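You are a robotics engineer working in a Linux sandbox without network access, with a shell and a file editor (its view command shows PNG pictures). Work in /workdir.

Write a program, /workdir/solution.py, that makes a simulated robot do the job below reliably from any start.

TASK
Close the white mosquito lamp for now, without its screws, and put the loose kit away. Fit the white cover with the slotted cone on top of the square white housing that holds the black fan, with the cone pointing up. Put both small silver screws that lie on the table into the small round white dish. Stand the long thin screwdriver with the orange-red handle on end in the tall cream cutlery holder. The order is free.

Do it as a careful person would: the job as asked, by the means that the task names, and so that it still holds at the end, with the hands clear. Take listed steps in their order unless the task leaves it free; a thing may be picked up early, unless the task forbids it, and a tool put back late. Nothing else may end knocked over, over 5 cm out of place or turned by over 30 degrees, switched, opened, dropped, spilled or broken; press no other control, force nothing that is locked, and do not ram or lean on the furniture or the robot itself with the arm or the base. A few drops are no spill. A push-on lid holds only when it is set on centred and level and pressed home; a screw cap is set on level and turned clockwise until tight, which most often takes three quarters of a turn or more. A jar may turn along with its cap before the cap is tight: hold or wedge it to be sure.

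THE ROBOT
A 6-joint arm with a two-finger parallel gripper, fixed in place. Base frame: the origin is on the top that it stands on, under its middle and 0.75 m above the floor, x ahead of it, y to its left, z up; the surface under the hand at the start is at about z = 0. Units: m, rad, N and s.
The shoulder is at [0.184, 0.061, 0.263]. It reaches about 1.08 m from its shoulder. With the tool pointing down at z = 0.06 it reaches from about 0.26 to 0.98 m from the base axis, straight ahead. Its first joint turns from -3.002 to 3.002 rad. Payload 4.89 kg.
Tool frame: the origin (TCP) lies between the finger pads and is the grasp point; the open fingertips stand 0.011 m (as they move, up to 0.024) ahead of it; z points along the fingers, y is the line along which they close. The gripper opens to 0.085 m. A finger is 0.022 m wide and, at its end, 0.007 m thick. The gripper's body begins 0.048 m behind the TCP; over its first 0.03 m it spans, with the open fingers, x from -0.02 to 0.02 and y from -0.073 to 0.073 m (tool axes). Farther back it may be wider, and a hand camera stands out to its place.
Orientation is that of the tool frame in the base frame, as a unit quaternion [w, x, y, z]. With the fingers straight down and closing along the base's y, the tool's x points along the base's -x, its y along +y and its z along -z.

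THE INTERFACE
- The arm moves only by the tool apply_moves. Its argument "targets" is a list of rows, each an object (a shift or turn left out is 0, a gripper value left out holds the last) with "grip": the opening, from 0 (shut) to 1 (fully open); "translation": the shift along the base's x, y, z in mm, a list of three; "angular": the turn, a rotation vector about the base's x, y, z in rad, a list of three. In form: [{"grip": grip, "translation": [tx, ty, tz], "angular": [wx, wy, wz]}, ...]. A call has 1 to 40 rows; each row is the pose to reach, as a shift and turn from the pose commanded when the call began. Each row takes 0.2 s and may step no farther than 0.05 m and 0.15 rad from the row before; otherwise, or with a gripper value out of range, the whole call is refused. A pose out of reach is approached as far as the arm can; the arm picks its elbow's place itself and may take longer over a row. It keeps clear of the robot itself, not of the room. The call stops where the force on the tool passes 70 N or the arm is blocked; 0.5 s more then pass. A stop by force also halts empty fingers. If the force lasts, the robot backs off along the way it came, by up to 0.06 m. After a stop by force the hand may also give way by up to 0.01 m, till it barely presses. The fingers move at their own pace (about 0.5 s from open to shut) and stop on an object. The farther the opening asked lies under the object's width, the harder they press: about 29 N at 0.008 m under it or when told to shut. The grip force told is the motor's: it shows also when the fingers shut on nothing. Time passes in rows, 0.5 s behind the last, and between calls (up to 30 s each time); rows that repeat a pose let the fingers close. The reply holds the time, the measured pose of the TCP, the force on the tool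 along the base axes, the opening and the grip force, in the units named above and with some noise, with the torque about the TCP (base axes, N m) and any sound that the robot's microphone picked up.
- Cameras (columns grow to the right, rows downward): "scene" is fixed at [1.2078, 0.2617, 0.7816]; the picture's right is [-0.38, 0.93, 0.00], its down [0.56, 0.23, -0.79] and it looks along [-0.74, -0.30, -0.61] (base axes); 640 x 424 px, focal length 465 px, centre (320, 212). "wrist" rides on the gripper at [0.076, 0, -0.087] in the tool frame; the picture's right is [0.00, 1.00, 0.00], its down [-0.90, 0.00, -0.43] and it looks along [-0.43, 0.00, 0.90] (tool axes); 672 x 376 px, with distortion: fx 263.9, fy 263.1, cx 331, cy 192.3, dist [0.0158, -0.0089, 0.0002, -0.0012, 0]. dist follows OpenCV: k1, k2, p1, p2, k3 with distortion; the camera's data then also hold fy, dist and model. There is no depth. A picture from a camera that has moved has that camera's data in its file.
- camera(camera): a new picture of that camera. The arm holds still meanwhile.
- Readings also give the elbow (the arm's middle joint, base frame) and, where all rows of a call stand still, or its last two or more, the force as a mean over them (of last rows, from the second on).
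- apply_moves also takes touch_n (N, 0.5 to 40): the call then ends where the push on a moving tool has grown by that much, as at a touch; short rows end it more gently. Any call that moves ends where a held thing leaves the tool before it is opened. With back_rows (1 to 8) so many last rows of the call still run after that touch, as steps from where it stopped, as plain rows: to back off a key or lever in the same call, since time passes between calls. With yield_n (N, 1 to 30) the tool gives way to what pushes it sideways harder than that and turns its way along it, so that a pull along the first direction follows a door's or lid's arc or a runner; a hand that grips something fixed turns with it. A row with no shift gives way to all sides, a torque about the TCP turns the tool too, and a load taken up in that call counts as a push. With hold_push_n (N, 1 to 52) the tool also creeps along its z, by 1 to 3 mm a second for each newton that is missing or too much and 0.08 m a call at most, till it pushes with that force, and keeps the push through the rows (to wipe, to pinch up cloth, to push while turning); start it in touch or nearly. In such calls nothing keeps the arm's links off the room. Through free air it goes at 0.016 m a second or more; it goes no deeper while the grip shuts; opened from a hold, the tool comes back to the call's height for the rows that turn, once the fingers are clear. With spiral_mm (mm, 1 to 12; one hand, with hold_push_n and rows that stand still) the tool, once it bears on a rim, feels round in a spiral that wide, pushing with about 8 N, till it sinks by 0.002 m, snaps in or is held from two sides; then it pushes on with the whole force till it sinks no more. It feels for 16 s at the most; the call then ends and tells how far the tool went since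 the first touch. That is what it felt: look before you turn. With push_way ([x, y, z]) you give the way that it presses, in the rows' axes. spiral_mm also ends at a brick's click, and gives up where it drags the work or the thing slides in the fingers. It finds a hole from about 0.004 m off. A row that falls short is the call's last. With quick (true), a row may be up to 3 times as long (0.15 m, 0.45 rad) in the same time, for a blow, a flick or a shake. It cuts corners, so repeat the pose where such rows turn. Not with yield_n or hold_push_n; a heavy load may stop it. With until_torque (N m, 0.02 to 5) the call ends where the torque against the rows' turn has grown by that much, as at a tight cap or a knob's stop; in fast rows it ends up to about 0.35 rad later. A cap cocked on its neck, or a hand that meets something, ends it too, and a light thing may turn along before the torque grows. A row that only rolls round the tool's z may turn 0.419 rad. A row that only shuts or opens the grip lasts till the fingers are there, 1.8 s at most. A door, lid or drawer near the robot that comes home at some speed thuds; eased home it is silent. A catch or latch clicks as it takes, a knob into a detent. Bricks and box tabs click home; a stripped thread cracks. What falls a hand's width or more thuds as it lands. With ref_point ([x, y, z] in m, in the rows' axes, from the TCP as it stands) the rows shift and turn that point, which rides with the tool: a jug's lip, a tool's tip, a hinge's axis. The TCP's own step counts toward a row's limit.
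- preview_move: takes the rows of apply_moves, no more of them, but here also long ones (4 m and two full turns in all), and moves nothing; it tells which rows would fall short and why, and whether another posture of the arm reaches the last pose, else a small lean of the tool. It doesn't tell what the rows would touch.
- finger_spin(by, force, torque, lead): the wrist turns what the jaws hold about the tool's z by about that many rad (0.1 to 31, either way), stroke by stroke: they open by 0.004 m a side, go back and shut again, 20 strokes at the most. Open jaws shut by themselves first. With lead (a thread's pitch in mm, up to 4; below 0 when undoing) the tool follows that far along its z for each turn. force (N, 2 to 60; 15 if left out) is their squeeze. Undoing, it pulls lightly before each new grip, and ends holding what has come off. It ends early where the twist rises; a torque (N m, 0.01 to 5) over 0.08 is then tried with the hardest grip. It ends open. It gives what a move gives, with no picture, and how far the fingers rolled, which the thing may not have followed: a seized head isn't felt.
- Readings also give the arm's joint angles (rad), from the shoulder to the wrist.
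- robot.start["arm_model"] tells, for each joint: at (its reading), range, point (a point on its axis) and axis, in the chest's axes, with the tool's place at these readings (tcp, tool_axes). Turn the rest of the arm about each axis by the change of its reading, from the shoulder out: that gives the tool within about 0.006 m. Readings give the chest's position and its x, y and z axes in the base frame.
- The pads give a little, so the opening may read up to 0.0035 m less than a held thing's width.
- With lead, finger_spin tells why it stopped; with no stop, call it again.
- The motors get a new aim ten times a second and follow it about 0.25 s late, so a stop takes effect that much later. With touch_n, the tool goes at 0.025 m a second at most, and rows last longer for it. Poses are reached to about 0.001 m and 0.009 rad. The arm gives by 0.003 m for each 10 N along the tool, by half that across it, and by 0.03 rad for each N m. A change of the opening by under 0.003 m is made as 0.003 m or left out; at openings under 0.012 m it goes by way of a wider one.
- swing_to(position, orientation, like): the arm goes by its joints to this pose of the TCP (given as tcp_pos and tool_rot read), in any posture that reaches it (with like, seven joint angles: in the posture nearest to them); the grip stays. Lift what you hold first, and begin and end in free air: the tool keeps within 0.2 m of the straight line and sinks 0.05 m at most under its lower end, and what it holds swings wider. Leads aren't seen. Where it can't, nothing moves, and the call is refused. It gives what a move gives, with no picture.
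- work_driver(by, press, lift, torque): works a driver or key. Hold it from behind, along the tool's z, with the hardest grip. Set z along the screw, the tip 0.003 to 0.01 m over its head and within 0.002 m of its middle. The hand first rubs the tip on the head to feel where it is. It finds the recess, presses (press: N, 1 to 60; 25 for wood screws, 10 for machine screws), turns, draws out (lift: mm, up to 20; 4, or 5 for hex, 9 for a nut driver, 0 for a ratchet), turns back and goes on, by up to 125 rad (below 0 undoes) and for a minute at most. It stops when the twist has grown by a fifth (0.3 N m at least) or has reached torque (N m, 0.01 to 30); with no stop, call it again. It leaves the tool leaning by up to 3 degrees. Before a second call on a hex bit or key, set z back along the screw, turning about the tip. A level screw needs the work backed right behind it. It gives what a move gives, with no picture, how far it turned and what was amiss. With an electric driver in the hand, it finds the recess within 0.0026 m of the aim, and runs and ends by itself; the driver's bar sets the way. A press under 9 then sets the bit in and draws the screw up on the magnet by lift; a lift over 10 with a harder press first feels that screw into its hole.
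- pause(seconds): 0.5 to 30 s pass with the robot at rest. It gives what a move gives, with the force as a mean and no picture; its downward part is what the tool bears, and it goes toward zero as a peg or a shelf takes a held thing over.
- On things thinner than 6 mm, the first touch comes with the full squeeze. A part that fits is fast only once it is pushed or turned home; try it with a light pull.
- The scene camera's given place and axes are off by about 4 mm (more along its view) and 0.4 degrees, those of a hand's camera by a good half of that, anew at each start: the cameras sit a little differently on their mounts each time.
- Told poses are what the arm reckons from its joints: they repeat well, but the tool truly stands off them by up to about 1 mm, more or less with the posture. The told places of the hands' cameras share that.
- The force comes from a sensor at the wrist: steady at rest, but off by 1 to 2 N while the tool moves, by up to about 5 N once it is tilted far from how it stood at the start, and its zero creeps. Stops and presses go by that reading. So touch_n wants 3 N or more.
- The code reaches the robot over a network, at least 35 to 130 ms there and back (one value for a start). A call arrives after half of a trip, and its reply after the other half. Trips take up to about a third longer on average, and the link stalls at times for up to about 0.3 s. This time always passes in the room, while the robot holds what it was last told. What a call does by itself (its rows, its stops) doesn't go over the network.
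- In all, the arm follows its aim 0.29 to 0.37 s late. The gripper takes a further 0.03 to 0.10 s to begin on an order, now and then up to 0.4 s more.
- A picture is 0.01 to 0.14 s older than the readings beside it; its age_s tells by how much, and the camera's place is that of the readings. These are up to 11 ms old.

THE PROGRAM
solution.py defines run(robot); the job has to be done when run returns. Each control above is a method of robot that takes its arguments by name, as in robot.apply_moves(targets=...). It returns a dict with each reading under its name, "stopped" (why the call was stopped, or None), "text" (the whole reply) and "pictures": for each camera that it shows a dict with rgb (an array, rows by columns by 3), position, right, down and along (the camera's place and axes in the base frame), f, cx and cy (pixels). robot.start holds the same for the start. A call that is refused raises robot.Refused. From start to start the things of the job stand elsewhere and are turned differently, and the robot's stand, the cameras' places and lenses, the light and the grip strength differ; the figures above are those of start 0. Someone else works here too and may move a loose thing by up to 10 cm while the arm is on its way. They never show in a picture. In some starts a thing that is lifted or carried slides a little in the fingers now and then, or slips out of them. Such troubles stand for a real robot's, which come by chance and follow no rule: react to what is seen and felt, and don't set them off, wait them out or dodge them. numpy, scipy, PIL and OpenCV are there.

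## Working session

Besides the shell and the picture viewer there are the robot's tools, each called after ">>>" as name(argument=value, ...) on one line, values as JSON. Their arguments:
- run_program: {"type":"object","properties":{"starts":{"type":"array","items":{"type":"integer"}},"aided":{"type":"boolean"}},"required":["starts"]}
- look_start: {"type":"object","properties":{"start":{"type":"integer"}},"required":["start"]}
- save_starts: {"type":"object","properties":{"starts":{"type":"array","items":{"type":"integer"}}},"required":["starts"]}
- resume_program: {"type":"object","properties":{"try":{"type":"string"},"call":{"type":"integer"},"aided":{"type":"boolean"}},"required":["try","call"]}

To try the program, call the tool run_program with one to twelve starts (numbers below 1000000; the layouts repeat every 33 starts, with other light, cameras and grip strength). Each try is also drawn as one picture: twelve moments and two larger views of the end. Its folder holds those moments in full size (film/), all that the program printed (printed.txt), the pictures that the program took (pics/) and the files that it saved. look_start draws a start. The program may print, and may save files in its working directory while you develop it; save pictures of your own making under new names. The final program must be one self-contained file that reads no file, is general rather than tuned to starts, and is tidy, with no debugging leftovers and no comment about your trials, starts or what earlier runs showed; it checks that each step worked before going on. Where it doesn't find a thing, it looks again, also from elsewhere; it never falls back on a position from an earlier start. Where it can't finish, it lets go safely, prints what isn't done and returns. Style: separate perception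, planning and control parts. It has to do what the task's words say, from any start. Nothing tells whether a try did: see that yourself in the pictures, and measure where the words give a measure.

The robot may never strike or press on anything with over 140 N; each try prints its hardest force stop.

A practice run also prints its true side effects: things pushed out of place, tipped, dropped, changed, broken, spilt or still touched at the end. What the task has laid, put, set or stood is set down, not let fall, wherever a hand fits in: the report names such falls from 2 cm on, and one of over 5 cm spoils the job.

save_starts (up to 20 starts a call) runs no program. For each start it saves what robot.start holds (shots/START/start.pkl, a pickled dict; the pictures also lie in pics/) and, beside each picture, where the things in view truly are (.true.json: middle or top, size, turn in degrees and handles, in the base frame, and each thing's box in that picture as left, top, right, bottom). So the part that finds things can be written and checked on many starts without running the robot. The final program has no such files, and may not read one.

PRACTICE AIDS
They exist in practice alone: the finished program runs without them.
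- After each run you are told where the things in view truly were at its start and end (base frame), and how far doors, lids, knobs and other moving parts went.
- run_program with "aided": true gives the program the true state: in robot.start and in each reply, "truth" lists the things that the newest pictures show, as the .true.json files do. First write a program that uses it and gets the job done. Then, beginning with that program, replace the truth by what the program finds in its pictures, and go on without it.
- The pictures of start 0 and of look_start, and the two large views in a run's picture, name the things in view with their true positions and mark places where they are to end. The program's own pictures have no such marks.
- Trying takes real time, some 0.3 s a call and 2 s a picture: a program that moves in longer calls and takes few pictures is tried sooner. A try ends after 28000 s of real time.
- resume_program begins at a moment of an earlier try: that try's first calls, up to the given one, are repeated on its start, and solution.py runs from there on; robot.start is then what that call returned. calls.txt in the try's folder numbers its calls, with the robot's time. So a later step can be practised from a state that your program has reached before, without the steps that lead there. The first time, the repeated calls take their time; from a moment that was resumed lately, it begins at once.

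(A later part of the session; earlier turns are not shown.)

```bash
cd /workdir && cat dev/p5.py
```

```text
# ----------------------------------------------------------------------------------------------
# Control
# ----------------------------------------------------------------------------------------------

class Arm:
    """Moves, grips and pictures, each checked against the readings."""

    def __init__(self, robot):
        self.robot, self.reply = robot, robot.start
        self.mount = np.zeros(6)
        self.least_width = None
        self.heard = ""

    @property
    def pose(self):
        return Pose.of_tool(self.reply)

    @property
    def width(self):
        return self.reply["width"]

    @property
    def is_holding(self):
        return self.least_width is not None

    def note(self, reply):
        self.reply = reply
        self.heard += f" {reply.get('heard') or ''}"
        if self.is_holding and (self.width < self.least_width or "left the tool" in (reply["stopped"] or "")):
            self.least_width = None
            raise Lost("it slipped out of the fingers")

    def sounds(self):
        """What has been heard since this was last asked."""
        heard, self.heard = self.heard, ""
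        return heard

    def call(self, rows, **options):
        """Run rows. Gives whether they were stopped."""
        try:
            reply = self.robot.apply_moves(targets=rows, **options)
        except self.robot.Refused as refusal:
            raise Trouble(f"a move was refused: {refusal}") from refusal
        self.note(reply)
        return bool(reply["stopped"])

    def trace(self, vectors, **options):
        """Pass through pose vectors. Gives whether the move was stopped."""
        for first in range(0, len(vectors), 25):
            here, poses = self.pose, map(Pose.from_vector, vectors[first:first + 25])
            rows = [{"translation": ((pose.position - here.position) * 1000).tolist(),
                     "angular": Rotation.from_matrix(pose.axes @ here.axes.T).as_rotvec().tolist()} for pose in poses]
            if self.call(rows, **options):
                return True
        return False

    def follow(self, waypoints):
        """Move through free air, more gently with a load, easing into each corner."""
        corners = [self.pose.vector]
        for waypoint in waypoints:
            if np.abs(waypoint - corners[-1]).max() > 1e-6:
                corners.append(waypoint)
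        legs = interpolate(corners, *((0.02, 0.08) if self.is_holding else (0.035, 0.11)))
        stopped = bool(legs) and self.trace(np.vstack([np.vstack([leg, leg[-1]]) for leg in legs]))
        error = self.pose.relate(Pose.from_vector(waypoints[-1])).vector
        if stopped or np.linalg.norm(error[:3]) > 0.005 or np.linalg.norm(error[3:]) > 0.04:
            raise Trouble("the arm did not get where it was sent")

    def move(self, pose):
        self.follow([pose.vector])

    def feel(self, goal, force, slow_over):
        """Move straight until something is touched, slowly over the last part. Gives whether it was."""
        start = self.pose.vector
        length = np.linalg.norm(goal.position - start[:3])
        brake = start + (goal.vector - start) * max(1 - slow_over / max(length, 1e-6), 0)
        vectors = np.vstack(interpolate([start, brake], 0.005, 0.02) + interpolate([brake, goal.vector], 0.0012, 0.02))
        return self.trace(vectors, touch_n=force)

    def touch_down(self, goal, tolerance, must_touch=True):
        """Go down onto a surface that is met at this pose; come back if it is met elsewhere."""
        start = self.pose
        touched = self.feel(goal.shifted(-tolerance * UP), 3.0, 2 * tolerance + 0.003)
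        if self.pose.position[2] > goal.position[2] + tolerance or (must_touch and not touched):
            self.move(start)
            raise Trouble("something is in the way" if touched else "no surface was felt")

    def feel_for_fit(self):
        """Press down while circling a little, until what is held sinks in."""
        self.call([{}] * 10, hold_push_n=14.0, spiral_mm=2.5)

    def set_opening(self, opening):
        self.call([{"grip": opening / MAX_OPENING}] * 3)

    def grasp(self, opening, least, most):
        """Shut the fingers and make sure that they hold something of the right width."""
        before = self.width
        self.set_opening(opening)
        if not least < self.width < most:
            self.set_opening(before)
            raise Trouble("the fingers did not close on it")
        self.least_width = least

    def release(self, opening):
        self.least_width = None
        self.set_opening(opening)

    def weight(self):
        """The downward pull on the hand at rest."""
        self.note(self.robot.pause(seconds=1.5))
        return -self.reply["mean force"][2]

    def look(self):
        self.note(self.robot.pause(seconds=0.5))
        return View(self.reply, self.robot.camera(camera="wrist")["pictures"]["wrist"], self.mount)


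# ----------------------------------------------------------------------------------------------
# The job
# ----------------------------------------------------------------------------------------------

ATTEMPTS = 7
HOVER = 0.03


class Job:
    def __init__(self, robot):
        self.arm = Arm(robot)
        self.shoulder = np.array(robot.start["chest position"]) + robot.start["arm_model"]["point"][0]
        self.room, self.surveys = None, 0
        self.things, self.driver = {}, None
        self.screw_places, self.screws_laid = [], 0
        self.load, self.taken_from = NO_LOAD, None

    # Getting about

    def go(self, goals, opening=None):
        """Travel to the best of these poses. The fingers narrow before the trip, or widen after it."""
        if opening is not None and opening < self.arm.width - 0.003:
            self.arm.set_opening(opening)
        self.arm.follow(plan_route(self.room, self.arm.pose, goals, self.arm.width, self.load)[1:])
        if opening is not None and opening > self.arm.width + 0.003:
            self.arm.set_opening(opening)

    def take(self, opening, least, most, load):
        """Grip what lies between the fingers and lift it a little."""
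        self.arm.grasp(opening, least, most)
        self.load, self.taken_from = load, self.arm.pose
        self.arm.move(self.arm.pose.shifted(HOVER * UP))

    def let_go(self, opening, retreat):
        self.load = NO_LOAD
        self.arm.release(opening)
        self.arm.move(self.arm.pose.shifted(retreat))

    def recover(self):
        """Put back whatever is held and bring the hand clear."""
        try:
            if self.arm.is_holding:
                self.go([self.taken_from.shifted(HOVER * UP)])
        except Trouble as trouble:
            print(f"  on the way back: {trouble}")
        try:
            if self.arm.is_holding:
                self.arm.feel(self.arm.pose.at_height(self.taken_from.position[2] - 0.005), 3.0, 0.02)
                self.let_go(self.arm.width + 0.012, HOVER * UP)
            elif self.arm.pose.position[2] < 0.1:
                self.arm.move(self.arm.pose.shifted(HOVER * UP))
        except Trouble as trouble:
            print(f"  while clearing the hand: {trouble}")
        if not self.arm.is_holding:
            self.load = NO_LOAD

    # Finding things

    def survey(self):
        """Look over the whole table from above, and note all that is found."""
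        poses, views = survey_poses(self.shoulder, self.surveys), []
        if self.room is not None:
            self.go(poses[:1], MAX_OPENING)
        for pose in poses:
            self.arm.move(pose)
            views.append(self.arm.look())
        self.surveys += 1

        def area(step):
            return Grid(self.shoulder + [0.15, -0.75, 0], self.shoulder + [0.85, 0.75, 0], step)

        found = [outline for outline in OUTLINES if self.find(outline, views, area(0.002))]
        self.driver = find_driver(views, area(0.002))
        self.room = Room(self.shoulder, area(0.005), *map_table(views, area(0.005), CLUTTER_CEILING),
                         self.things, self.driver)
        if found and not self.arm.mount.any():
            self.calibrate(views, HOUSING if HOUSING in found else found[0])
        self.note_screws(self.loose_screws(views, area(0.001)))

    def calibrate(self, views, outline):
        """Correct the camera's mount by the survey and by close views of one thing from several sides."""
        close = [self.look_at(self.things[outline].position, 0.17, yaw) for yaw in (-1.6, 0.3, 2.2)]
        self.things.update(calibrate_mount(views + close, self.things))
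        if outline is HOUSING:
            self.things[HOUSING] = align_with_holes(close, self.things[HOUSING], HOUSING)

    def find(self, outline, views, grid):
        """Seek a thing in these views and note its pose. Gives whether it was found."""
        pose = find_outline(views, outline, grid)
        if pose is None and outline is COVER and HOUSING in self.things:
            pose = find_outline(views, replace(COVER, height=COVER_SEATED + 0.003),
                                Grid.around(self.things[HOUSING].position, 0.08, 0.002), PERCHED)
        if pose is not None:
            self.things[outline] = align_with_holes(views, pose, outline) if outline in (COVER, HOUSING) else pose
        return pose is not None

    def loose_screws(self, views, grid):
        return [screw for screw in find_screws(views, grid) if self.room.is_open_table(screw.position)]

    def note_screws(self, screws):
        """Put the places of these screws ahead of the other places that are still to be searched."""
        places = [screw.position for screw in screws]
        self.screw_places = places + [other for other in self.screw_places
                                      if all(np.linalg.norm(other - place) > 0.015 for place in places)]

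    def look_at(self, point, height, yaw):
        opening = self.arm.width if self.arm.is_holding else COVER_OPENING
        balls = np.vstack([hand_balls(opening), self.load])
        self.go([plan_viewpoint(self.room, point, height, yaw, balls)], opening)
        return self.arm.look()

    def close_views(self, point, height, yaw=0.0):
        """Views of a place, each from another side and from higher up than the last."""
        for change, stretch in ((0, 1), (1.5, 1.25), (-1.5, 1.6)):
            yield self.look_at(point, height * stretch, wrap(yaw + change))

    def last_seen(self, outline):
        if outline not in self.things:
            raise Lost(f"the {outline.name} was not found")
        return self.things[outline]

    def views_of(self, outline, height, yaw=0.0):
        """Close views in which a thing was found near the place where it was last seen."""
        place, found = self.last_seen(outline).position, False
        for view in self.close_views(place, height, yaw):
            if self.find(outline, [view], Grid.around(place, 0.16, 0.002)):
                found = True
                yield view
        if not found:
            raise Lost(f"the {outline.name} was not found")

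    def locate(self, outline, height, yaw=0.0):
        next(self.views_of(outline, height, yaw))
        return self.things[outline]

    # The screwdriver

    def stand_driver(self):
        self.last_seen(HOLDER)
        end = self.lying_driver()
        if end is not None:
            self.put_driver_in_holder(self.pick_driver(end))
        if not any(handle_shows_in(view, self.things[HOLDER]) for view in self.views_of(HOLDER, 0.19)):
            raise Lost("the screwdriver is not in the holder")

    def lying_driver(self):
        if self.driver is not None:
            middle = self.driver.to_base([-DRIVER_LENGTH / 2, 0, 0]) * [1, 1, 0]
            for view in self.close_views(middle, 0.24):
                end = find_driver([view], Grid.around(middle, 0.22, 0.002))
                if end is not None:
                    self.driver = end
                    return end
        return None

    def pick_driver(self, end):
        """Grip and lift the screwdriver. Gives the pose of its handle's end in the hand."""
        def check_place():
            seen = track_driver(self.arm.look(), end)
            if seen is None or (np.abs(end.to_local(seen.position)[:2]) > [0.007, 0.004]).any():
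                raise Trouble("the screwdriver has moved")

        grasp = plan_driver_grasp(self.room, end)
        self.go([grasp.shifted(HOVER * UP)], DRIVER_OPENING)
        check_place()
        self.arm.touch_down(grasp, 0.003, must_touch=False)
        self.arm.move(self.arm.pose.shifted(0.001 * UP))
        check_place()
        held = self.arm.pose.relate(replace(end.at_height(DRIVER_AXIS_HEIGHT), pitch=-DRIVER_DROOP))
        self.take(0.0, 0.012, 0.022, driver_balls(held))
        return held

    def put_driver_in_holder(self, held):
        for _ in range(3):
            holder = self.things[HOLDER]
            stand = plan_driver_stand(self.room, holder, held)
            self.go([stand.shifted((HOLDER.top + 0.015 - HOLDER_FLOOR) * UP)])
            self.arm.touch_down(stand.shifted((HOLDER.height + 0.012 - HOLDER_FLOOR) * UP), 0.002, must_touch=False)
            if track_outline(self.arm.look(), HOLDER, holder, in_view=0.2) is not None:
                self.arm.touch_down(stand, 0.014)
                self.let_go(DRIVER_OPENING, 0.05 * stand.axes[:, 2] + 0.02 * UP)
                self.driver = None
                return
            self.arm.move(self.arm.pose.shifted(0.04 * UP))
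            self.locate(HOLDER, 0.24)
        raise Lost("the holder was not seen under the screwdriver")

    # The screws

    def put_screws_away(self):
        for _ in range(SCREW_COUNT + 2):
            in_dish = self.look_in_dish()
            if min(len(in_dish), self.screws_laid) >= SCREW_COUNT:
                return
            screw = self.lying_screw()
            if screw is None and len(in_dish) >= SCREW_COUNT:
                return
            if screw is None:
                break
            self.carry_screw(screw, in_dish)
        raise Lost("a screw is missing from the dish")

    def look_in_dish(self):
        """The places of the screws in the dish. It looks again if it sees fewer than were laid there."""
        in_dish = []
        for view in self.views_of(DISH, 0.13, self.arm.pose.yaw):
            in_dish = max(in_dish, screws_in_dish(view, self.things[DISH]), key=len)
            if len(in_dish) >= min(self.screws_laid, SCREW_COUNT):
                break
        return in_dish

    def lying_screw(self):
        while self.screw_places:
            place = self.screw_places.pop(0)
            for view in self.close_views(place, 0.17):
                screws = self.loose_screws([view], Grid.around(place, 0.13, 0.0006))
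                if screws:
                    self.note_screws(sorted(screws, key=lambda screw: np.linalg.norm(screw.position - place)))
                    return min(screws, key=lambda screw: np.linalg.norm(screw.position - place))
        return None

    def carry_screw(self, screw, in_dish):
        grasp = plan_screw_grasp(self.room, screw)
        self.go([grasp.shifted(HOVER * UP)], SCREW_OPENING)
        self.arm.touch_down(grasp, 0.002)
        try:
            self.take(0.0, 0.0015, 0.008, np.array([[0, 0, 0.003 - fingertip_reach(0), 0.003]]))
            self.lay_screw_in_dish(in_dish)
        except Lost:
            if not self.arm.is_holding:
                self.screw_places[0] = self.arm.pose.at_height(0).position
            raise
        self.screw_places.pop(0)
        self.screws_laid += 1

    def lay_screw_in_dish(self, in_dish):
        for _ in range(3):
            dish = self.things[DISH]
            self.go([spot.shifted(0.04 * UP) for spot in screw_spots(dish, in_dish)])
            if track_outline(self.arm.look(), DISH, dish) is not None:
                self.arm.touch_down(self.arm.pose.shifted(-0.04 * UP), 0.004)
                self.arm.move(self.arm.pose.shifted(0.0008 * UP))
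                self.let_go(0.013, 0.04 * UP)
                return
            in_dish = self.look_in_dish()
        raise Lost("the dish was not seen under the screw")

    # The cover

    def close_lamp(self):
        housing, cover = self.last_seen(HOUSING), self.locate(COVER, 0.2)
        grasp, seat_yaw = plan_cover_grasp(self.room, cover, housing)
        self.seat_cover(self.pick_cover(cover, grasp), seat_yaw)
        offset = self.things[HOUSING].relate(self.locate(COVER, 0.17, seat_yaw)).position
        if "pop" in self.arm.sounds() or np.linalg.norm(offset[:2]) > 0.005 or offset[2] > COVER.height:
            raise Trouble("the cover did not stay on the housing")

    def pick_cover(self, cover, grasp):
        """Grip and lift the cover by its knob. Gives its pose in the hand."""
        def check_place():
            seen = track_outline(self.arm.look(), COVER, cover)
            if seen is None or np.linalg.norm(seen.position - cover.position) > 0.003:
                raise Trouble("the cover has moved")

        self.go([grasp.shifted(HOVER * UP)], COVER_OPENING)
        check_place()
        self.arm.touch_down(grasp.shifted(0.002 * UP), 0.002, must_touch=False)
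        check_place()
        held = self.arm.pose.relate(cover)
        self.take(0.017, 0.026, 0.036, cover_balls(held))
        return held

    def seat_cover(self, held, yaw):
        del self.things[COVER]
        for _ in range(4):
            self.go(poses_beside(seat_pose(self.things[HOUSING], held, yaw)))
            view = self.arm.look()
            cover = track_outline(view, COVER, view.tool.compose(held), IN_HAND, in_view=0.3)
            if cover is None:
                raise Lost("the cover is not seen in the hand")
            held = view.tool.relate(cover)
            view.blank(cover.to_base(COVER.points(24)[0]))
            if not self.find(HOUSING, [view], Grid.around(self.things[HOUSING].position, 0.12, 0.002)):
                self.locate(HOUSING, 0.25, yaw)
                continue
            housing = self.things[HOUSING]
            seat = seat_pose(housing, held, yaw)
            if self.press_home(seat, sweep_offset(housing, stray_lead(view, housing))):
                self.things[COVER] = seat.compose(held)
                self.let_go(COVER_OPENING, HOVER * UP)
                return
            self.arm.move(self.arm.pose.shifted(HOVER * UP))
        raise Lost("the cover does not snap on")

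    def press_home(self, seat, sweep):
        """Slide the held cover in over the rim, press it on and try it with a light pull. Gives whether it holds."""
        over, under = seat.shifted((COVER_LIP + 0.0015) * UP), seat.shifted(-0.006 * UP)
        self.go([seat.shifted(sweep + HOVER * UP)])
        hanging = self.arm.weight()
        if self.arm.feel(over.shifted(sweep), 3.0, 0.006) or self.arm.feel(over, 3.0, 0.02):
            return False
        self.arm.sounds()
        self.arm.feel(under, 12.0, 0.02)
        if "snap" not in self.arm.sounds():
            self.arm.feel_for_fit()
        self.arm.move(self.arm.pose.shifted(0.003 * UP))
        if self.arm.weight() < hanging + 0.8 or "pop" in self.arm.sounds():
            return False
        self.arm.feel(self.arm.pose.shifted(-0.008 * UP), 6.0, 0.02)
        return True

    # The whole

    def attempt(self, step):
        """Try a step until it checks out, surveying anew when something is lost. Gives the last trouble, or None."""
        last = None
        for _ in range(ATTEMPTS):
            try:
                if self.room is None or isinstance(last, Lost):
                    self.survey()
                step()
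                return None
            except Trouble as trouble:
                last = trouble
                print(f"  {trouble}")
                self.recover()
        return last

    def withdraw(self):
        try:
            self.arm.move(self.arm.pose.at_height(max(self.arm.pose.position[2], CLUTTER_CEILING + 0.05)))
        except Trouble as trouble:
            print(f"The hand could not withdraw: {trouble}")


def run(robot):
    job = Job(robot)
    for name, step in (("stand the screwdriver in the cutlery holder", job.stand_driver),
                       ("put both screws into the dish", job.put_screws_away),
                       ("fit the cover on the housing", job.close_lamp)):
        trouble = job.attempt(step)
        print(f"Done: {name}" if trouble is None else f"NOT done: {name} ({trouble})")
    job.withdraw()
```

```bash
cd /workdir && cat dev/p3.py dev/p4.py
```

```text
def disc(diameter, step):
    size = int(diameter / step) // 2 * 2 + 1
    return cv2.getStructuringElement(cv2.MORPH_ELLIPSE, (size, size))


def wood_level(view, cue):
    """A cue's usual value on the table, whose wood makes up most of what is strongly coloured."""
    wood = (view.paleness < 0.23) & (view.grey > 50)
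    return float(np.median(cue[wood] if wood.any() else cue))


def thin_marks(views, plane):
    """How much paler than the wood around them thin things are; NaN where no wood is seen around."""
    step, layers = np.linalg.norm(plane[1, 0] - plane[0, 0]), []
    wood = np.median([wood_level(view, view.paleness) for view in views])
    for view in views:
        pale = view.from_above(plane, view.paleness)
        filled = cv2.GaussianBlur(np.nan_to_num(pale, nan=0.33), (0, 0), 0.0006 / step)
        ground = cv2.morphologyEx(filled, cv2.MORPH_OPEN, disc(0.0111, step))
        is_grey = view.sample(plane, view.redness) < wood_level(view, view.redness) + 0.015
        layers.append(np.where(np.isfinite(pale) & (ground < wood + 0.075), (filled - ground) * is_grey, np.nan))
    return mean_seen(layers, fill=np.nan)


def find_screws(views, grid):
    """Poses of the screws that lie on the wood, clearest first. A pose's x runs from tip to head."""
    plane = grid.points(0.002)
    marks = thin_marks(views, plane)
    blocked, marks = np.isnan(marks), np.nan_to_num(marks)
    labels, _ = ndimage.label(marks > 0.03)
    found = []
    for label, box in enumerate(ndimage.find_objects(labels), 1):
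        box = tuple(slice(max(side.start - int(0.008 / grid.step), 0), side.stop + int(0.008 / grid.step)) for side in box)
        blob, strength = labels[box] == label, marks[box]
        peak = strength[blob].max()
        body = blob & (strength > 0.35 * peak)
        if peak < 0.05 or not 3e-5 < body.sum() * grid.step ** 2 < 2.4e-4:
            continue
        points, weights = plane[box][body], strength[body]
        centre = np.average(points, axis=0, weights=weights)
        along, across = np.linalg.svd((points - centre) * np.sqrt(weights)[:, None], full_matrices=False)[2][:2]
        run, breadth = (points - centre) @ along, np.ptp((points - centre) @ across)
        ring = (cv2.dilate(blob.astype(np.uint8), disc(0.012, grid.step)) > 0) & ~blob
        if 0.7 < np.ptp(run) / SCREW_LENGTH < 1.25 and breadth < 0.009 and blocked[box][ring].mean() < 0.2:
            along *= -np.sign(run.min() + run.max()) or 1
            found.append((peak, Pose(centre, np.arctan2(along[1], along[0]))))
    return [pose for _, pose in sorted(found, key=lambda item: -item[0])]


def line_means(image, length, step, angles):
    """For each angle, the image's mean along a line of this length through every cell."""
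    half = int(length / 2 / step)
    means = []
    for angle in angles:
        kernel = np.zeros((2 * half + 1, 2 * half + 1), np.float32)
        cells = np.round(np.arange(-half, half + 1)[:, None] * heading(angle)[:2]).astype(int) + half
        kernel[cells[:, 0], cells[:, 1]] = 1
        means.append(cv2.filter2D(image, -1, kernel / kernel.sum(), borderType=cv2.BORDER_CONSTANT))
    return np.array(means)


def sample_strip(views, cue, grid, pose, height):
    """The views' mean of a cue on a grid that is given in the axes of a level pose."""
    plane = pose.at_height(0).to_base(grid.points(height))
    return mean_seen([view.from_above(plane, getattr(view, cue)) for view in views], fill=np.nan)


def follow_shaft(views, line):
    """Centre a rough line on the thin grey mark that it follows. Gives the line and the mark's length."""
    strip = Grid((-0.15, -0.02), (0.15, 0.02), 0.001)
    plane = line.to_base(strip.points(0.005))
    core = np.nan_to_num(thin_marks(views, plane))[:, 15:26]
    ridge = ndimage.median_filter(core.max(axis=1), 5)
    runs, _ = ndimage.label(ndimage.binary_closing(ridge > 0.45 * np.median(ridge[120:180]), np.ones(5)))
    rows = np.flatnonzero((runs == runs[150]) & (runs > 0))
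    if len(rows) < 20:
        return line, 0.0
    weights = core[rows] ** 2 + 1e-9
    sideways = (weights @ np.arange(-5, 6)) / weights.sum(axis=1) * strip.step
    run = strip.low[0] + rows * strip.step
    slope, offset = np.polyfit(run - run.mean(), sideways, 1, w=np.sqrt(weights.sum(axis=1)))
    return Pose(line.to_base([run.mean(), offset, 0]), line.yaw + slope), np.ptp(run)


def match_handle(views, joint):
    """Seek the orange-red handle ahead of a shaft's end. Gives how well it shows, and the handle's end."""
    strip = Grid((-0.05, -0.02), (0.08, 0.02), 0.001)
    redness = sample_strip(views, "redness", strip, joint, 0.011)
    wood = np.median([wood_level(view, view.redness) for view in views])
    middle, handle = mean_seen(redness[:, 19:22].T, fill=wood), round(DRIVER_HANDLE / strip.step)
    start = max(range(25, 75), key=lambda row: middle[row:row + handle].mean() - middle[row - 25:row].mean())
    across = mean_seen(redness[start + 15:start + handle], fill=wood)
    score = across[15:26].mean() - max(wood, across[:5].mean(), across[-5:].mean())
    score *= np.isfinite(redness[start:start + handle, 20]).mean() > 0.6
    return score, joint.shifted(heading(joint.yaw) * (strip.low[0] + start * strip.step + DRIVER_HANDLE))


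def find_driver(views, grid):
    """The end of the handle of the screwdriver that lies on the table, x away from the tip; or None."""
    marks = np.clip(np.nan_to_num(thin_marks(views, grid.points(0.005))) / 0.08, 0, 1)
    angles = np.radians(np.arange(0, 180, 3))
    scores = line_means(marks, 0.09, grid.step, angles)
    best = scores.max(axis=0)
    peaks = np.argwhere((best == ndimage.maximum_filter(best, int(0.03 / grid.step))) & (best > 0.7))
    found = [(0.025, None)]
    for row, column in peaks[np.argsort(-best[tuple(peaks.T)])][:30]:
        line, length = follow_shaft(views, Pose(grid.place((row, column), 0), angles[scores[:, row, column].argmax()]))
        if 0.08 < length < 0.16:
            found += [match_handle(views, Pose(line.position + heading(yaw) * length / 2, yaw))
                      for yaw in (line.yaw, line.yaw + np.pi)]
    return max(found, key=lambda item: item[0])[1]


def track_driver(view, end):
    """The screwdriver's pose if it still lies about here, else None."""
    line, length = follow_shaft([view], end.shifted(-heading(end.yaw) * (DRIVER_HANDLE + 0.04)))
    score, seen = match_handle([view], line.shifted(heading(line.yaw) * length / 2))
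    return seen if length > 0.05 and score > 0.025 else None


def screws_in_dish(view, dish):
    """The places of the screws that show as bright or dark strokes on the dish's floor."""
    grid = Grid.around(dish.position, 0.05, 0.0005)
    plane = grid.points(0.006)
    grey = view.sample(plane, view.grey)
    floor = np.isfinite(grey) & (np.linalg.norm((plane - dish.position)[..., :2], axis=-1) < 0.029)
    if not floor.any():
        return []
    grey = cv2.GaussianBlur(np.nan_to_num(grey, nan=np.median(grey[floor])), (0, 0), 1.0)
    contrast = grey / cv2.medianBlur(np.clip(grey, 1, 255).astype(np.uint8), 21) - 1
    by_shadow = ndimage.binary_dilation(floor & (contrast < -0.035), disc(0.006, grid.step))
    marks = np.minimum(np.abs(contrast), 0.1).astype(np.float32) * (floor & by_shadow)
    marks = cv2.morphologyEx(marks, cv2.MORPH_CLOSE, disc(0.003, grid.step))
    angles, places = np.radians(np.arange(0, 180, 10)), []
    while True:
        scores = line_means(marks, 0.8 * SCREW_LENGTH, grid.step, angles)
        if scores.max() < 0.065:
            return places
        angle, row, column = np.unravel_index(scores.argmax(), scores.shape)
        places.append(grid.place((row, column), 0))
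        local = np.abs(Pose(places[-1], angles[angle]).to_local(plane))
        marks[(local[..., 0] < 0.75 * SCREW_LENGTH) & (local[..., 1] < 0.008)] = 0


def handle_shows_in(view, holder):
    """Whether a solid patch of orange or red shows through the holder's mouth."""
    grid = Grid.around(holder.position, 0.06, 0.001)
    plane = grid.points(holder.position[2])
    coloured = (view.sample(plane, view.redness) > 0.08) & (HOLDER.distance(holder.to_local(plane)) < -0.002)
    return ndimage.binary_opening(coloured, disc(0.007, grid.step)).sum() * grid.step ** 2 > 6e-5


def stray_lead(view, housing):
    """Where the fan's red lead lies over the housing's rim, in the housing's axes; or None."""
    plane = Grid.around(np.zeros(3), 0.07, 0.0005).points(0.004)
    over_rim = np.abs(HOUSING.distance(plane) - 0.004) < 0.008
    red = over_rim & (view.sample(housing.to_base(plane), view.redness) > wood_level(view, view.redness) + 0.042)
    return np.median(plane[red], axis=0) if red.sum() > 20 else None


def align_with_holes(views, pose, outline):
    """Give a square's pose the quarter turn that puts its screw holes, or their posts, on its x = y diagonal."""
    def contrast(yaw):
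        ring = np.array([heading(angle) for angle in np.arange(12) * np.pi / 6])
        spots = np.array([[side, side, 0] for side in (-HOLE_OFFSET, HOLE_OFFSET)])
        points = spots[:, None, None] + ring * np.array([0.0006, 0.0034])[:, None, None]
        points = replace(pose, yaw=yaw).to_base(points).reshape(4, -1, 3)
        levels = np.array([view.from_above(points, view.grey).mean(axis=1).reshape(2, 2) for view in views])
        middle, around = levels[..., 0].ravel(), levels[..., 1].ravel()
        return mean_seen((around - middle) / 255 + (around / 255 if outline.is_rim else 0))

    return replace(pose, yaw=max((pose.yaw, pose.yaw + np.pi / 2), key=contrast))


def map_table(views, grid, ceiling):
    """Which cells lie on the table, and how high things may stand on each.

    Wherever a view sees bare wood, the whole line of sight is free. Things may bulge a little.
    """
    levels = [np.median([wood_level(view, getattr(view, cue)) for view in views])
              for cue in ("paleness", "redness", "grey")]
    bare = [cv2.erode(cv2.medianBlur(((np.abs(view.paleness - levels[0]) < 0.04)
                                      & (np.abs(view.redness - levels[1]) < 0.05)
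                                      & (view.grey > 0.5 * levels[2])).astype(np.uint8), 3),
                      np.ones((3, 3))).astype(np.float32) for view in views]

    def wood_behind(z):
        return np.array([view.sample(grid.points(z), mask) for view, mask in zip(views, bare)])

    wood = ndimage.binary_opening(mean_seen(wood_behind(0.0)) > 0.45, np.ones((5, 5)))
    table = np.zeros(grid.shape, np.uint8)
    if wood.any():
        cv2.fillConvexPoly(table, cv2.convexHull(np.argwhere(wood)[:, ::-1].astype(np.int32)), 1)
    heights, standing = np.zeros(grid.shape), ndimage.binary_erosion(table, iterations=2)
    for layer, z in enumerate(np.arange(grid.step, ceiling, grid.step)):
        if layer % 5 == 4:
            standing = ndimage.binary_dilation(standing) & (table > 0)
        standing &= ~(wood_behind(z) > 0.5).any(axis=0)
        heights[standing] = z
    return table > 0, heights


# ----------------------------------------------------------------------------------------------
# Planning
# ----------------------------------------------------------------------------------------------

CLUTTER_CEILING = 0.25
WANTED_CLEARANCE = 0.03
NO_LOAD = np.zeros((0, 4))


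def place_balls(vectors, balls):
    """The balls' middles in the base frame, for each of the tool's pose vectors."""
    axes = Rotation.from_euler("ZYX", vectors[:, 3:]).as_matrix()
    return np.einsum("pij,bj->pbi", axes, balls[:, :3]) + vectors[:, None, :3]


def interpolate(waypoints, step, angle_step):
    """Pose vectors along straight legs, without the first waypoint."""
    legs = []
    for start, end in zip(waypoints, waypoints[1:]):
        change = np.asarray(end) - start
        count = max(np.linalg.norm(change[:3]) / step, np.linalg.norm(change[3:]) / angle_step, 1)
        legs.append(np.linspace(start, end, int(np.ceil(count)) + 1)[1:])
    return legs


class Room:
    """What the arm has to mind: the table, the clutter on it, the job's things and its own reach."""

    def __init__(self, shoulder, grid, table, heights, things, driver):
        self.shoulder, self.grid, self.things = shoulder, grid, things
        self.table_margin = ndimage.distance_transform_edt(table) * grid.step
        is_bulky = (heights > 0.022) | (ndimage.grey_opening(heights, (3, 3)) > 0.006)
        plane, clutter = grid.points(0.0), heights * is_bulky
        for outline, pose in things.items():
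            clutter[outline.distance(pose.to_local(plane)) < 0.02 + outline.top / 12] = 0
        if driver is not None:
            local = driver.to_local(plane)
            clutter[(np.abs(local[..., 0] + DRIVER_HANDLE / 2) < 0.04) & (np.abs(local[..., 1]) < 0.016)] = 0
        levels = np.arange(0, CLUTTER_CEILING + 2 * WANTED_CLEARANCE, grid.step)
        self.distances = (ndimage.distance_transform_edt(levels >= clutter[..., None]) - 0.5) * grid.step

    def look_up(self, field, points):
        cells = (points - np.r_[self.grid.low, 0]) / self.grid.step
        return ndimage.map_coordinates(field, np.moveaxis(cells, -1, 0)[:field.ndim], order=1, mode="nearest")

    def free_around(self, points, ignore=()):
        """The distance from points to the nearest thing on the table."""
        free = self.look_up(self.distances, points)
        for outline, pose in self.things.items():
            if outline not in ignore:
                local = pose.to_local(points)
                beyond = np.stack([outline.distance(local) - 0.002, local[..., 2] + outline.height - outline.top])
                free = np.minimum(free, np.linalg.norm(np.maximum(beyond, 0), axis=0) + np.minimum(beyond.max(axis=0), 0))
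        return free

    def is_open_table(self, point):
        return self.look_up(self.table_margin, point[None])[0] > 0 and self.free_around(point[None])[0] > 0.003

    def clearance(self, vectors, balls, ignore=()):
        return (self.free_around(place_balls(vectors, balls), ignore) - balls[:, 3]).min(axis=1)

    def can_reach(self, vectors):
        """Whether the arm reaches the poses with some stretch and some roll of the wrist to spare."""
        back = Rotation.from_euler("ZYX", vectors[:, 3:]).apply(UP)
        wrist = vectors[:, :3] + WRIST_BACK * back - self.shoulder
        radius = np.maximum(np.linalg.norm(wrist[:, :2], axis=1), WRIST_ASIDE)
        bearing = np.arctan2(wrist[:, 1], wrist[:, 0]) - np.arcsin(WRIST_ASIDE / radius)
        left = np.c_[-np.sin(bearing), np.cos(bearing), np.zeros(len(bearing))]
        ahead = np.cross(left, back)
        ahead /= np.linalg.norm(ahead, axis=1, keepdims=True)
        stretch = np.linalg.norm(wrist - WRIST_ASIDE * left - WRIST_AHEAD * ahead, axis=1)
        return ((0.25 < stretch) & (stretch < 0.8) & (np.abs(vectors[:, 3]) < 3.0)
                & (np.abs(bearing - vectors[:, 3]) < 2.8))

    def crowding(self, pose, balls, ignore=()):
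        """A cost for how close the hand comes to things at a pose; infinite where it can't be."""
        vectors = pose.vector[None]
        clearance = self.clearance(vectors, balls, ignore)[0]
        if clearance < -0.004 or not self.can_reach(vectors)[0]:
            return np.inf
        return 2 * (max(WANTED_CLEARANCE - clearance, 0) / WANTED_CLEARANCE) ** 2


def cheapest(options, what):
    """The best of (cost, choice) pairs."""
    cost, choice = min(options, key=lambda option: option[0], default=(np.inf, None))
    if not np.isfinite(cost):
        raise Trouble(f"there is no room to {what}")
    return choice


def route_options(start, goal):
    """Routes by way of two points: raised, set aside, and with the turn made early or late."""
    change = goal - start
    aside = heading(np.arctan2(change[1], change[0]) + np.pi / 2)[:2]
    for rise, offset, travel, turned in product(
            (0, 0.02, 0.05, 0.09, 0.14, 0.2, 0.3), (0, 0.03, -0.03, 0.06, -0.06, 0.1, -0.1),
            ((0, 1), (0.25, 0.75), (0, 0.5), (0.5, 1)), ((0, 1), (0, 0), (1, 1), (0.5, 1))):
        height = max(start[2], goal[2]) + rise
        if height < 0.5 or rise == 0:
            yield np.array([start] + [np.r_[start[:2] + far * change[:2] + offset * aside, height,
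                                            start[3:] + share * change[3:]]
                                      for far, share in zip(travel, turned)] + [goal])


def plan_route(room, start, goals, opening, load=NO_LOAD):
    """The waypoints of a short, clear route to one of the goals. A load is kept low and over the table."""
    balls = np.vstack([hand_balls(opening), load])
    least = min(0.003, room.clearance(start.vector[None], balls)[0] - 0.002)

    def rough_cost(route):
        legs = np.diff(route, axis=0)
        lengths = np.hypot(np.linalg.norm(legs[:, :3], axis=1), 0.06 * np.linalg.norm(legs[:, 3:], axis=1))
        return lengths @ (1 + (8 if len(load) else 0) * (route[1:, 2] + route[:-1, 2]) / 2)

    def hazard(route):
        vectors = np.vstack(interpolate(route, 0.01, 0.08))
        clearance = room.clearance(vectors, balls)
        lowest = (place_balls(vectors, balls)[..., 2] - balls[:, 3]).min(axis=1)
        if clearance.min() < least or lowest.min() < 0.005 or not room.can_reach(vectors[len(vectors) // 10:]).all():
            return np.inf
        cost = 60 * np.sum(np.maximum(WANTED_CLEARANCE - clearance, 0) ** 2)
        if len(load):
            margin = room.look_up(room.table_margin, place_balls(vectors, load).mean(axis=1))
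            cost += 6 * np.sum(np.maximum(0.08 - margin, 0) ** 2)
        return cost

    routes = [route for goal in goals if np.isfinite(room.crowding(goal, balls))
              for route in route_options(start.vector, goal.vector)]
    costs = [rough_cost(route) for route in routes]
    best = (np.inf, None)
    for index in np.argsort(costs, kind="stable"):
        if costs[index] >= best[0]:
            break
        best = min(best, (costs[index] + hazard(routes[index]), routes[index]), key=lambda option: option[0])
    return cheapest([best], "move there")


def plan_viewpoint(room, target, height, yaw, balls):
    """A tool pose from which the camera looks steeply down on a point, clear of the fingers."""
    options = []
    for stretch, change in product((1, 1.25, 1.6, 2, 2.6), np.arange(-7, 8) * 0.4):
        facing = wrap(yaw + change)
        camera = target + (UP - 0.22 * heading(facing)) * height * stretch
        pose = Pose(camera - turn(facing) @ CAMERA_PLACE, facing)
        sight = room.free_around(np.linspace(target + 0.3 * (camera - target), camera, 12)).min()
        options.append((room.crowding(pose, balls) + 0.3 * abs(change) + 1.5 * (stretch - 1) + (sight < 0.005), pose))
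    return cheapest(options, "look")


def survey_poses(shoulder, again):
    """Tool poses from which the camera sees all the table within reach, well above all on it."""
    bearings = np.linspace(-0.88, 0.88, 5) if again % 2 else np.linspace(-0.69, 0.69, 4)
    rows = [(0.42, 0.0, bearings), (0.6, 0.6, bearings[::-1])]
    return [Pose(shoulder * [1, 1, 0] + radius * heading(bearing) + (0.43 if again % 2 else 0.45) * UP
                 - turn(bearing, pitch) @ CAMERA_PLACE, bearing, pitch)
            for radius, pitch, row in rows for bearing in row]


SCREW_OPENING = 0.017
DRIVER_OPENING = 0.03
COVER_OPENING = 0.054


def plan_screw_grasp(room, screw):
    """Fingertips on the table, either side of the screw; leaning or skewed only where room is short."""
    balls, options = hand_balls(SCREW_OPENING), []
    tips = np.array([0, 0, -fingertip_reach(SCREW_OPENING)])
    for flip, skew, roll in product((0, np.pi), (0, 0.2, -0.2, 0.4, -0.4), (0, 0.12, -0.12)):
        yaw = wrap(screw.yaw + flip + skew)
        pose = Pose(screw.at_height(0.016 * abs(roll)).position - turn(yaw, 0, roll) @ tips, yaw, 0, roll)
        options.append((room.crowding(pose, balls) + 0.1 * abs(yaw) + 4 * abs(skew) + 12 * abs(roll), pose))
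    return cheapest(options, "grip the screw")


def screw_spots(dish, taken):
    """Tool poses that lay a held screw on the dish's floor, away from those that are there."""
    ring = [dish.at_height(DISH_FLOOR).position + 0.011 * heading(angle) for angle in np.arange(8) * np.pi / 4]
    spot = max(ring, key=lambda point: min((np.linalg.norm(point - other) for other in taken), default=0))
    return [Pose(spot + fingertip_reach(0) * UP, yaw) for yaw in np.arange(-3, 4) * 0.85]


def plan_driver_grasp(room, end):
    """A slanted grip on the handle's end, from which the hand can also stand the screwdriver up."""
    balls, options = hand_balls(DRIVER_OPENING), []
    for side, slant in product((1, -1), np.radians([40, 35, 30, 25])):
        yaw, pitch = wrap(end.yaw + (side < 0) * np.pi), side * slant
        corner = np.array([side * PAD_HALF_WIDTH, 0, -fingertip_reach(DRIVER_OPENING)])
        pose = Pose(end.to_base([-0.018, 0, 0]) - turn(yaw, pitch) @ corner, yaw, pitch)
        if room.can_reach(pose.shifted(0.06 * UP).vector[None])[0]:
            options.append((room.crowding(pose, balls) - slant + (side < 0), pose))
    return cheapest(options, "grip the screwdriver")


def driver_balls(held):
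    """The balls of a screwdriver whose handle's end has this pose in the hand."""
    along = np.linspace(0.006, DRIVER_LENGTH - 0.003, 14)
    return np.c_[held.to_base(np.outer(-along, [1, 0, 0])), np.where(along < DRIVER_HANDLE, 0.009, 0.003)]


def plan_driver_stand(room, holder, held):
    """The tool pose that stands the screwdriver on the holder's floor, its handle leaning to a wall."""
    lean, tip = np.radians(9), held.to_base([-DRIVER_LENGTH, 0, 0])
    axis = held.axes[:, 0]
    side, options = np.sign(axis[0]), []
    pitch = side * lean - np.arctan2(axis[0], axis[2])
    for yaw in wrap(holder.yaw + np.array([0, np.pi])):
        foot = holder.at_height(HOLDER_FLOOR).position + side * 0.006 * heading(yaw)
        pose = Pose(foot - turn(yaw, pitch) @ tip, yaw, pitch)
        if room.can_reach(pose.shifted(HOLDER.top * UP).vector[None])[0]:
            options.append((room.crowding(pose, hand_balls(DRIVER_OPENING), ignore=[HOLDER]), pose))
    return cheapest(options, "stand the screwdriver up")


def cover_balls(held):
    """The balls of a cover that has this pose in the hand."""
    points, normals = COVER.points(20)
    points = np.vstack([points - 0.004 * normals, points / 2]) - 0.004 * UP
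    return np.c_[held.to_base(points), np.full(len(points), 0.004)]


def seat_pose(housing, held, near_yaw):
    """The tool pose that seats a held cover with its holes over the housing's posts."""
    yaw = housing.yaw + np.pi * np.round((near_yaw + held.yaw - housing.yaw) / np.pi)
    return Pose(housing.at_height(COVER_SEATED).position, yaw).compose(held.relate(Pose(np.zeros(3))))


def poses_beside(seat):
    """Poses from which the camera sees the housing next to the held cover."""
    return [seat.shifted(0.03 * UP + side * 0.135 * heading(seat.yaw + np.pi / 2)) for side in (-1, 1)]


def sweep_offset(housing, lead):
    """How far out to begin sliding the cover on, so that its lip and peg push a stray lead inside."""
    return np.zeros(3) if lead is None else housing.axes @ (0.0235 * np.sign(lead) * [1, 1, 0])


def plan_cover_grasp(room, cover, housing):
    """A grip on the knob from above, and the tool's yaw at which the cover is then to be seated."""
    knob = cover.to_base([0, 0, COVER.top - COVER.height + 0.016])
    balls, options = hand_balls(COVER_OPENING), []
    for yaw in np.arange(-14, 15) * 0.2:
        grasp = Pose(knob, yaw)
        held, cost = grasp.relate(cover), room.crowding(grasp, balls, ignore=[COVER])
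        loaded = np.vstack([hand_balls(KNOB_WIDTH), cover_balls(held)])
        for seat in (seat_pose(housing, held, near) for near in (-np.pi / 2, np.pi / 2)):
            beside = min(room.crowding(pose, loaded, ignore=[COVER])
                         + 3 * np.linalg.norm(pose.position - knob)
                         + 15 * max(0.08 - room.look_up(room.table_margin, pose.position[None])[0], 0)
                         for pose in poses_beside(seat))
            options.append((cost + beside + room.crowding(seat, balls, ignore=[COVER, HOUSING])
                            + 0.1 * abs(yaw - seat.yaw) + 0.05 * abs(yaw), (grasp, seat.yaw)))
    return cheapest(options, "grip the cover")
```

```bash
cd /workdir && ls runs | tail -30 && cat dev/show.py dev/shim.py dev/replay.py dev/exp.sh dev/exp_head.py dev/build.sh
```

```text
003_start0
004_start0
005_start0
006_start0
007_start1
007_start13
007_start15
007_start20
007_start22
007_start24
007_start3
007_start5
007_start7
007_start9
008_start2
009_start0
010_start0
011_start0
012_start0
013_start0
014_start0
015_start0
016_start0
017_start10
017_start11
017_start2
017_start4
017_start6
017_start8
import pickle,sys,numpy as np
from scipy.spatial.transform import Rotation as R
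L=pickle.load(open('/workdir/runs/%s/log.pkl'%sys.argv[1],'rb'))
args=sys.argv[2:]; names=[a for a in args if a.startswith('+')]; args=[a for a in args if not a.startswith('+')]
if args and not args[0].isdigit():
    a=next(i for i,e in enumerate(L) if args[0] in e['tag']); b=a+int(args[1]) if len(args)>1 else len(L)
else: a,b=(int(args[0]),int(args[1])) if args else (0,len(L))
skip=('follow','trace','call','<genexpr>','close_views','views_of','look_at','set_opening','move','close_lamp','put_screws_away','stand_driver')
for i,e in enumerate(L):
    if not a<=i<b or e['call']=='pause' and not 'weight' in e['tag']: continue
    if 'survey' in e['tag'] and not e['stopped'] and '+all' not in names and 'survey' in L[i-1]['tag'] and i+1<len(L) and 'survey' in L[i+1]['tag']: continue
    w,x,y,z=e['q']; ang=R.from_matrix(R.from_quat([x,y,z,w]).as_matrix()@np.diag([-1.,1,-1])).as_euler('ZYX',degrees=True)
    tr=' '.join('|%d %d %d y%s t%s'%(*np.round(np.array(t['centre'])*1000),t.get('yaw'),t.get('tilt')) if 'corners' not in t else '|lead x%d y%d z%d'%(np.array(t['corners'])[:,0].min()*1000,np.array(t['corners'])[:,1].max()*1000,t['top_z']*1000) for n in names for t in e['truth'] or [] if n[1:] in t['name']).replace('.0 ',' ')
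    print(i,'/'.join(t[:7] for t in e['tag'].split('/') if t not in skip)[-24:],'cam' if e['call']=='camera' else '','%.1f %.1f %.1f'%tuple(np.array(e['p'])*1000),'%.0f %.0f'%tuple(ang[:2]),'w%.0f'%(e['w']*1e3),'F%.1f'%(e['mean'] or e['F'])[2],(e['stopped'] or '').split(':')[-1][:22],e['heard'] or '',tr)


import pickle as _pk, sys as _sys, time as _time, traceback as _tb
np.set_printoptions(precision=4, suppress=True, linewidth=200)
_real_run = run
class _Log:
    def __init__(s, r):
        s.r, s.start, s.Refused, s.L, s.last = r, r.start, r.Refused, [], r.start
    def __getattr__(s, name):
        def f(**kw):
            o0 = getattr(s.r, name)(**kw)
            o = s.last = {**s.last, 'stopped': None, 'heard': None, **o0} if name == 'camera' else o0
            fr = _sys._getframe(1); st = []
            while fr: st.append(fr.f_code.co_name); fr = fr.f_back
            st = st[:st.index('run')] if 'run' in st else st
            e = dict(call=name, tag='/'.join(st[::-1][1:]), p=o['tcp_pos'], q=o['tool_rot'], w=o['width'], F=o['force'], t=o['time'], stopped=o['stopped'],
                     heard=o.get('heard'), mean=o.get('mean force'), truth=o.get('truth'), text=o['text'], kw={k: v for k, v in kw.items() if k != 'targets'}, n=len(kw.get('targets', [])), cpu=_time.process_time())
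            if name == 'camera': e['pic'] = o['pictures'][kw['camera']]
            s.L.append(e)
            return o0
        return f
def run(robot):
    r = _Log(robot); _pk.dump({k: v for k, v in robot.start.items() if k != 'pictures'}, open('start.pkl', 'wb'))
    try: _real_run(r)
    except Exception: _tb.print_exc(file=_sys.stdout)
    _pk.dump(r.L, open('log.pkl', 'wb'))
"""Offline replay: feeds a run's logged replies to the present code (as long as the calls line up)."""
import sys; sys.path.insert(0,'/workdir/dev')
from lib import *
class Stop(BaseException): pass
class Replay:
    class Refused(Exception): pass
    def __init__(s, run, upto=10**9):
        s.L=log(run); s.i=0; s.upto=min(upto,len(s.L))
        s.start={'tcp_pos':[0.4124,-0.4118,0.4731],'tool_rot':[0,0,1,0],'width':0.0851,'chest position':[0,0,0.2629],'arm_model':{'point':[[0.06,0,0]]},'stopped':None}
        if os.path.exists('/workdir/runs/%s/start.pkl'%run): s.start=pickle.load(open('/workdir/runs/%s/start.pkl'%run,'rb'))
    def __getattr__(s,name):
        def f(**kw):
            if s.i>=s.upto: raise Stop()
            e=s.L[s.i]
            if e['call']!=name: print('DIVERGED at',s.i,name,e['call']); raise Stop()
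            s.i+=1
            o={'tcp_pos':e['p'],'tool_rot':e['q'],'width':e['w'],'force':e['F'],'stopped':e['stopped'],'heard':e['heard'],'mean force':e['mean'],'text':e['text']}
            if 'pic' in e: o['pictures']={'wrist':e['pic']}
            return o
        return f
def job_at(run,upto,parts=('p0','p1','p2','p3','p4','p5')):
    m=load(parts); r=Replay(run,upto); jobs=[]
    J=m.Job
    def mk(robot): jobs.append(J(robot)); return jobs[-1]
    m.Job=mk
    try: m.run(r)
    except Stop: pass
    return m,jobs[0],r.L
#!/bin/bash
cd /workdir; cat dev/p[0-5].py dev/exp_head.py dev/$1.py > solution.py; python3 -c "import solution"; rm -rf __pycache__

np.set_printoptions(precision=4, suppress=True, linewidth=200)
def tr(arm, tag, names=('cover','housing','lead')):
    r = arm.reply
    s = '%s p%s F%s %s %s' % (tag, np.array(r['tcp_pos']), r.get('mean force', r['force']), r.get('heard') or '', (r['stopped'] or '')[:30])
    for t in r.get('truth') or []:
        if any(n in t['name'] for n in names):
            s += ' | %s %s' % (t['name'].split()[-1], t['centre']) + (' y%s t%s' % (t['yaw'], t['tilt']) if 'yaw' in t else ' %s top %s' % (t.get('corners'), t.get('top_z')))
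    print(s)
#!/bin/bash
cd /workdir; cat dev/p[0-5].py > solution.py; [ "$1" = final ] || cat dev/shim.py >> solution.py; python3 -m pyflakes solution.py 2>/dev/null; python3 -c "import solution" && wc -l solution.py; rm -rf __pycache__
```

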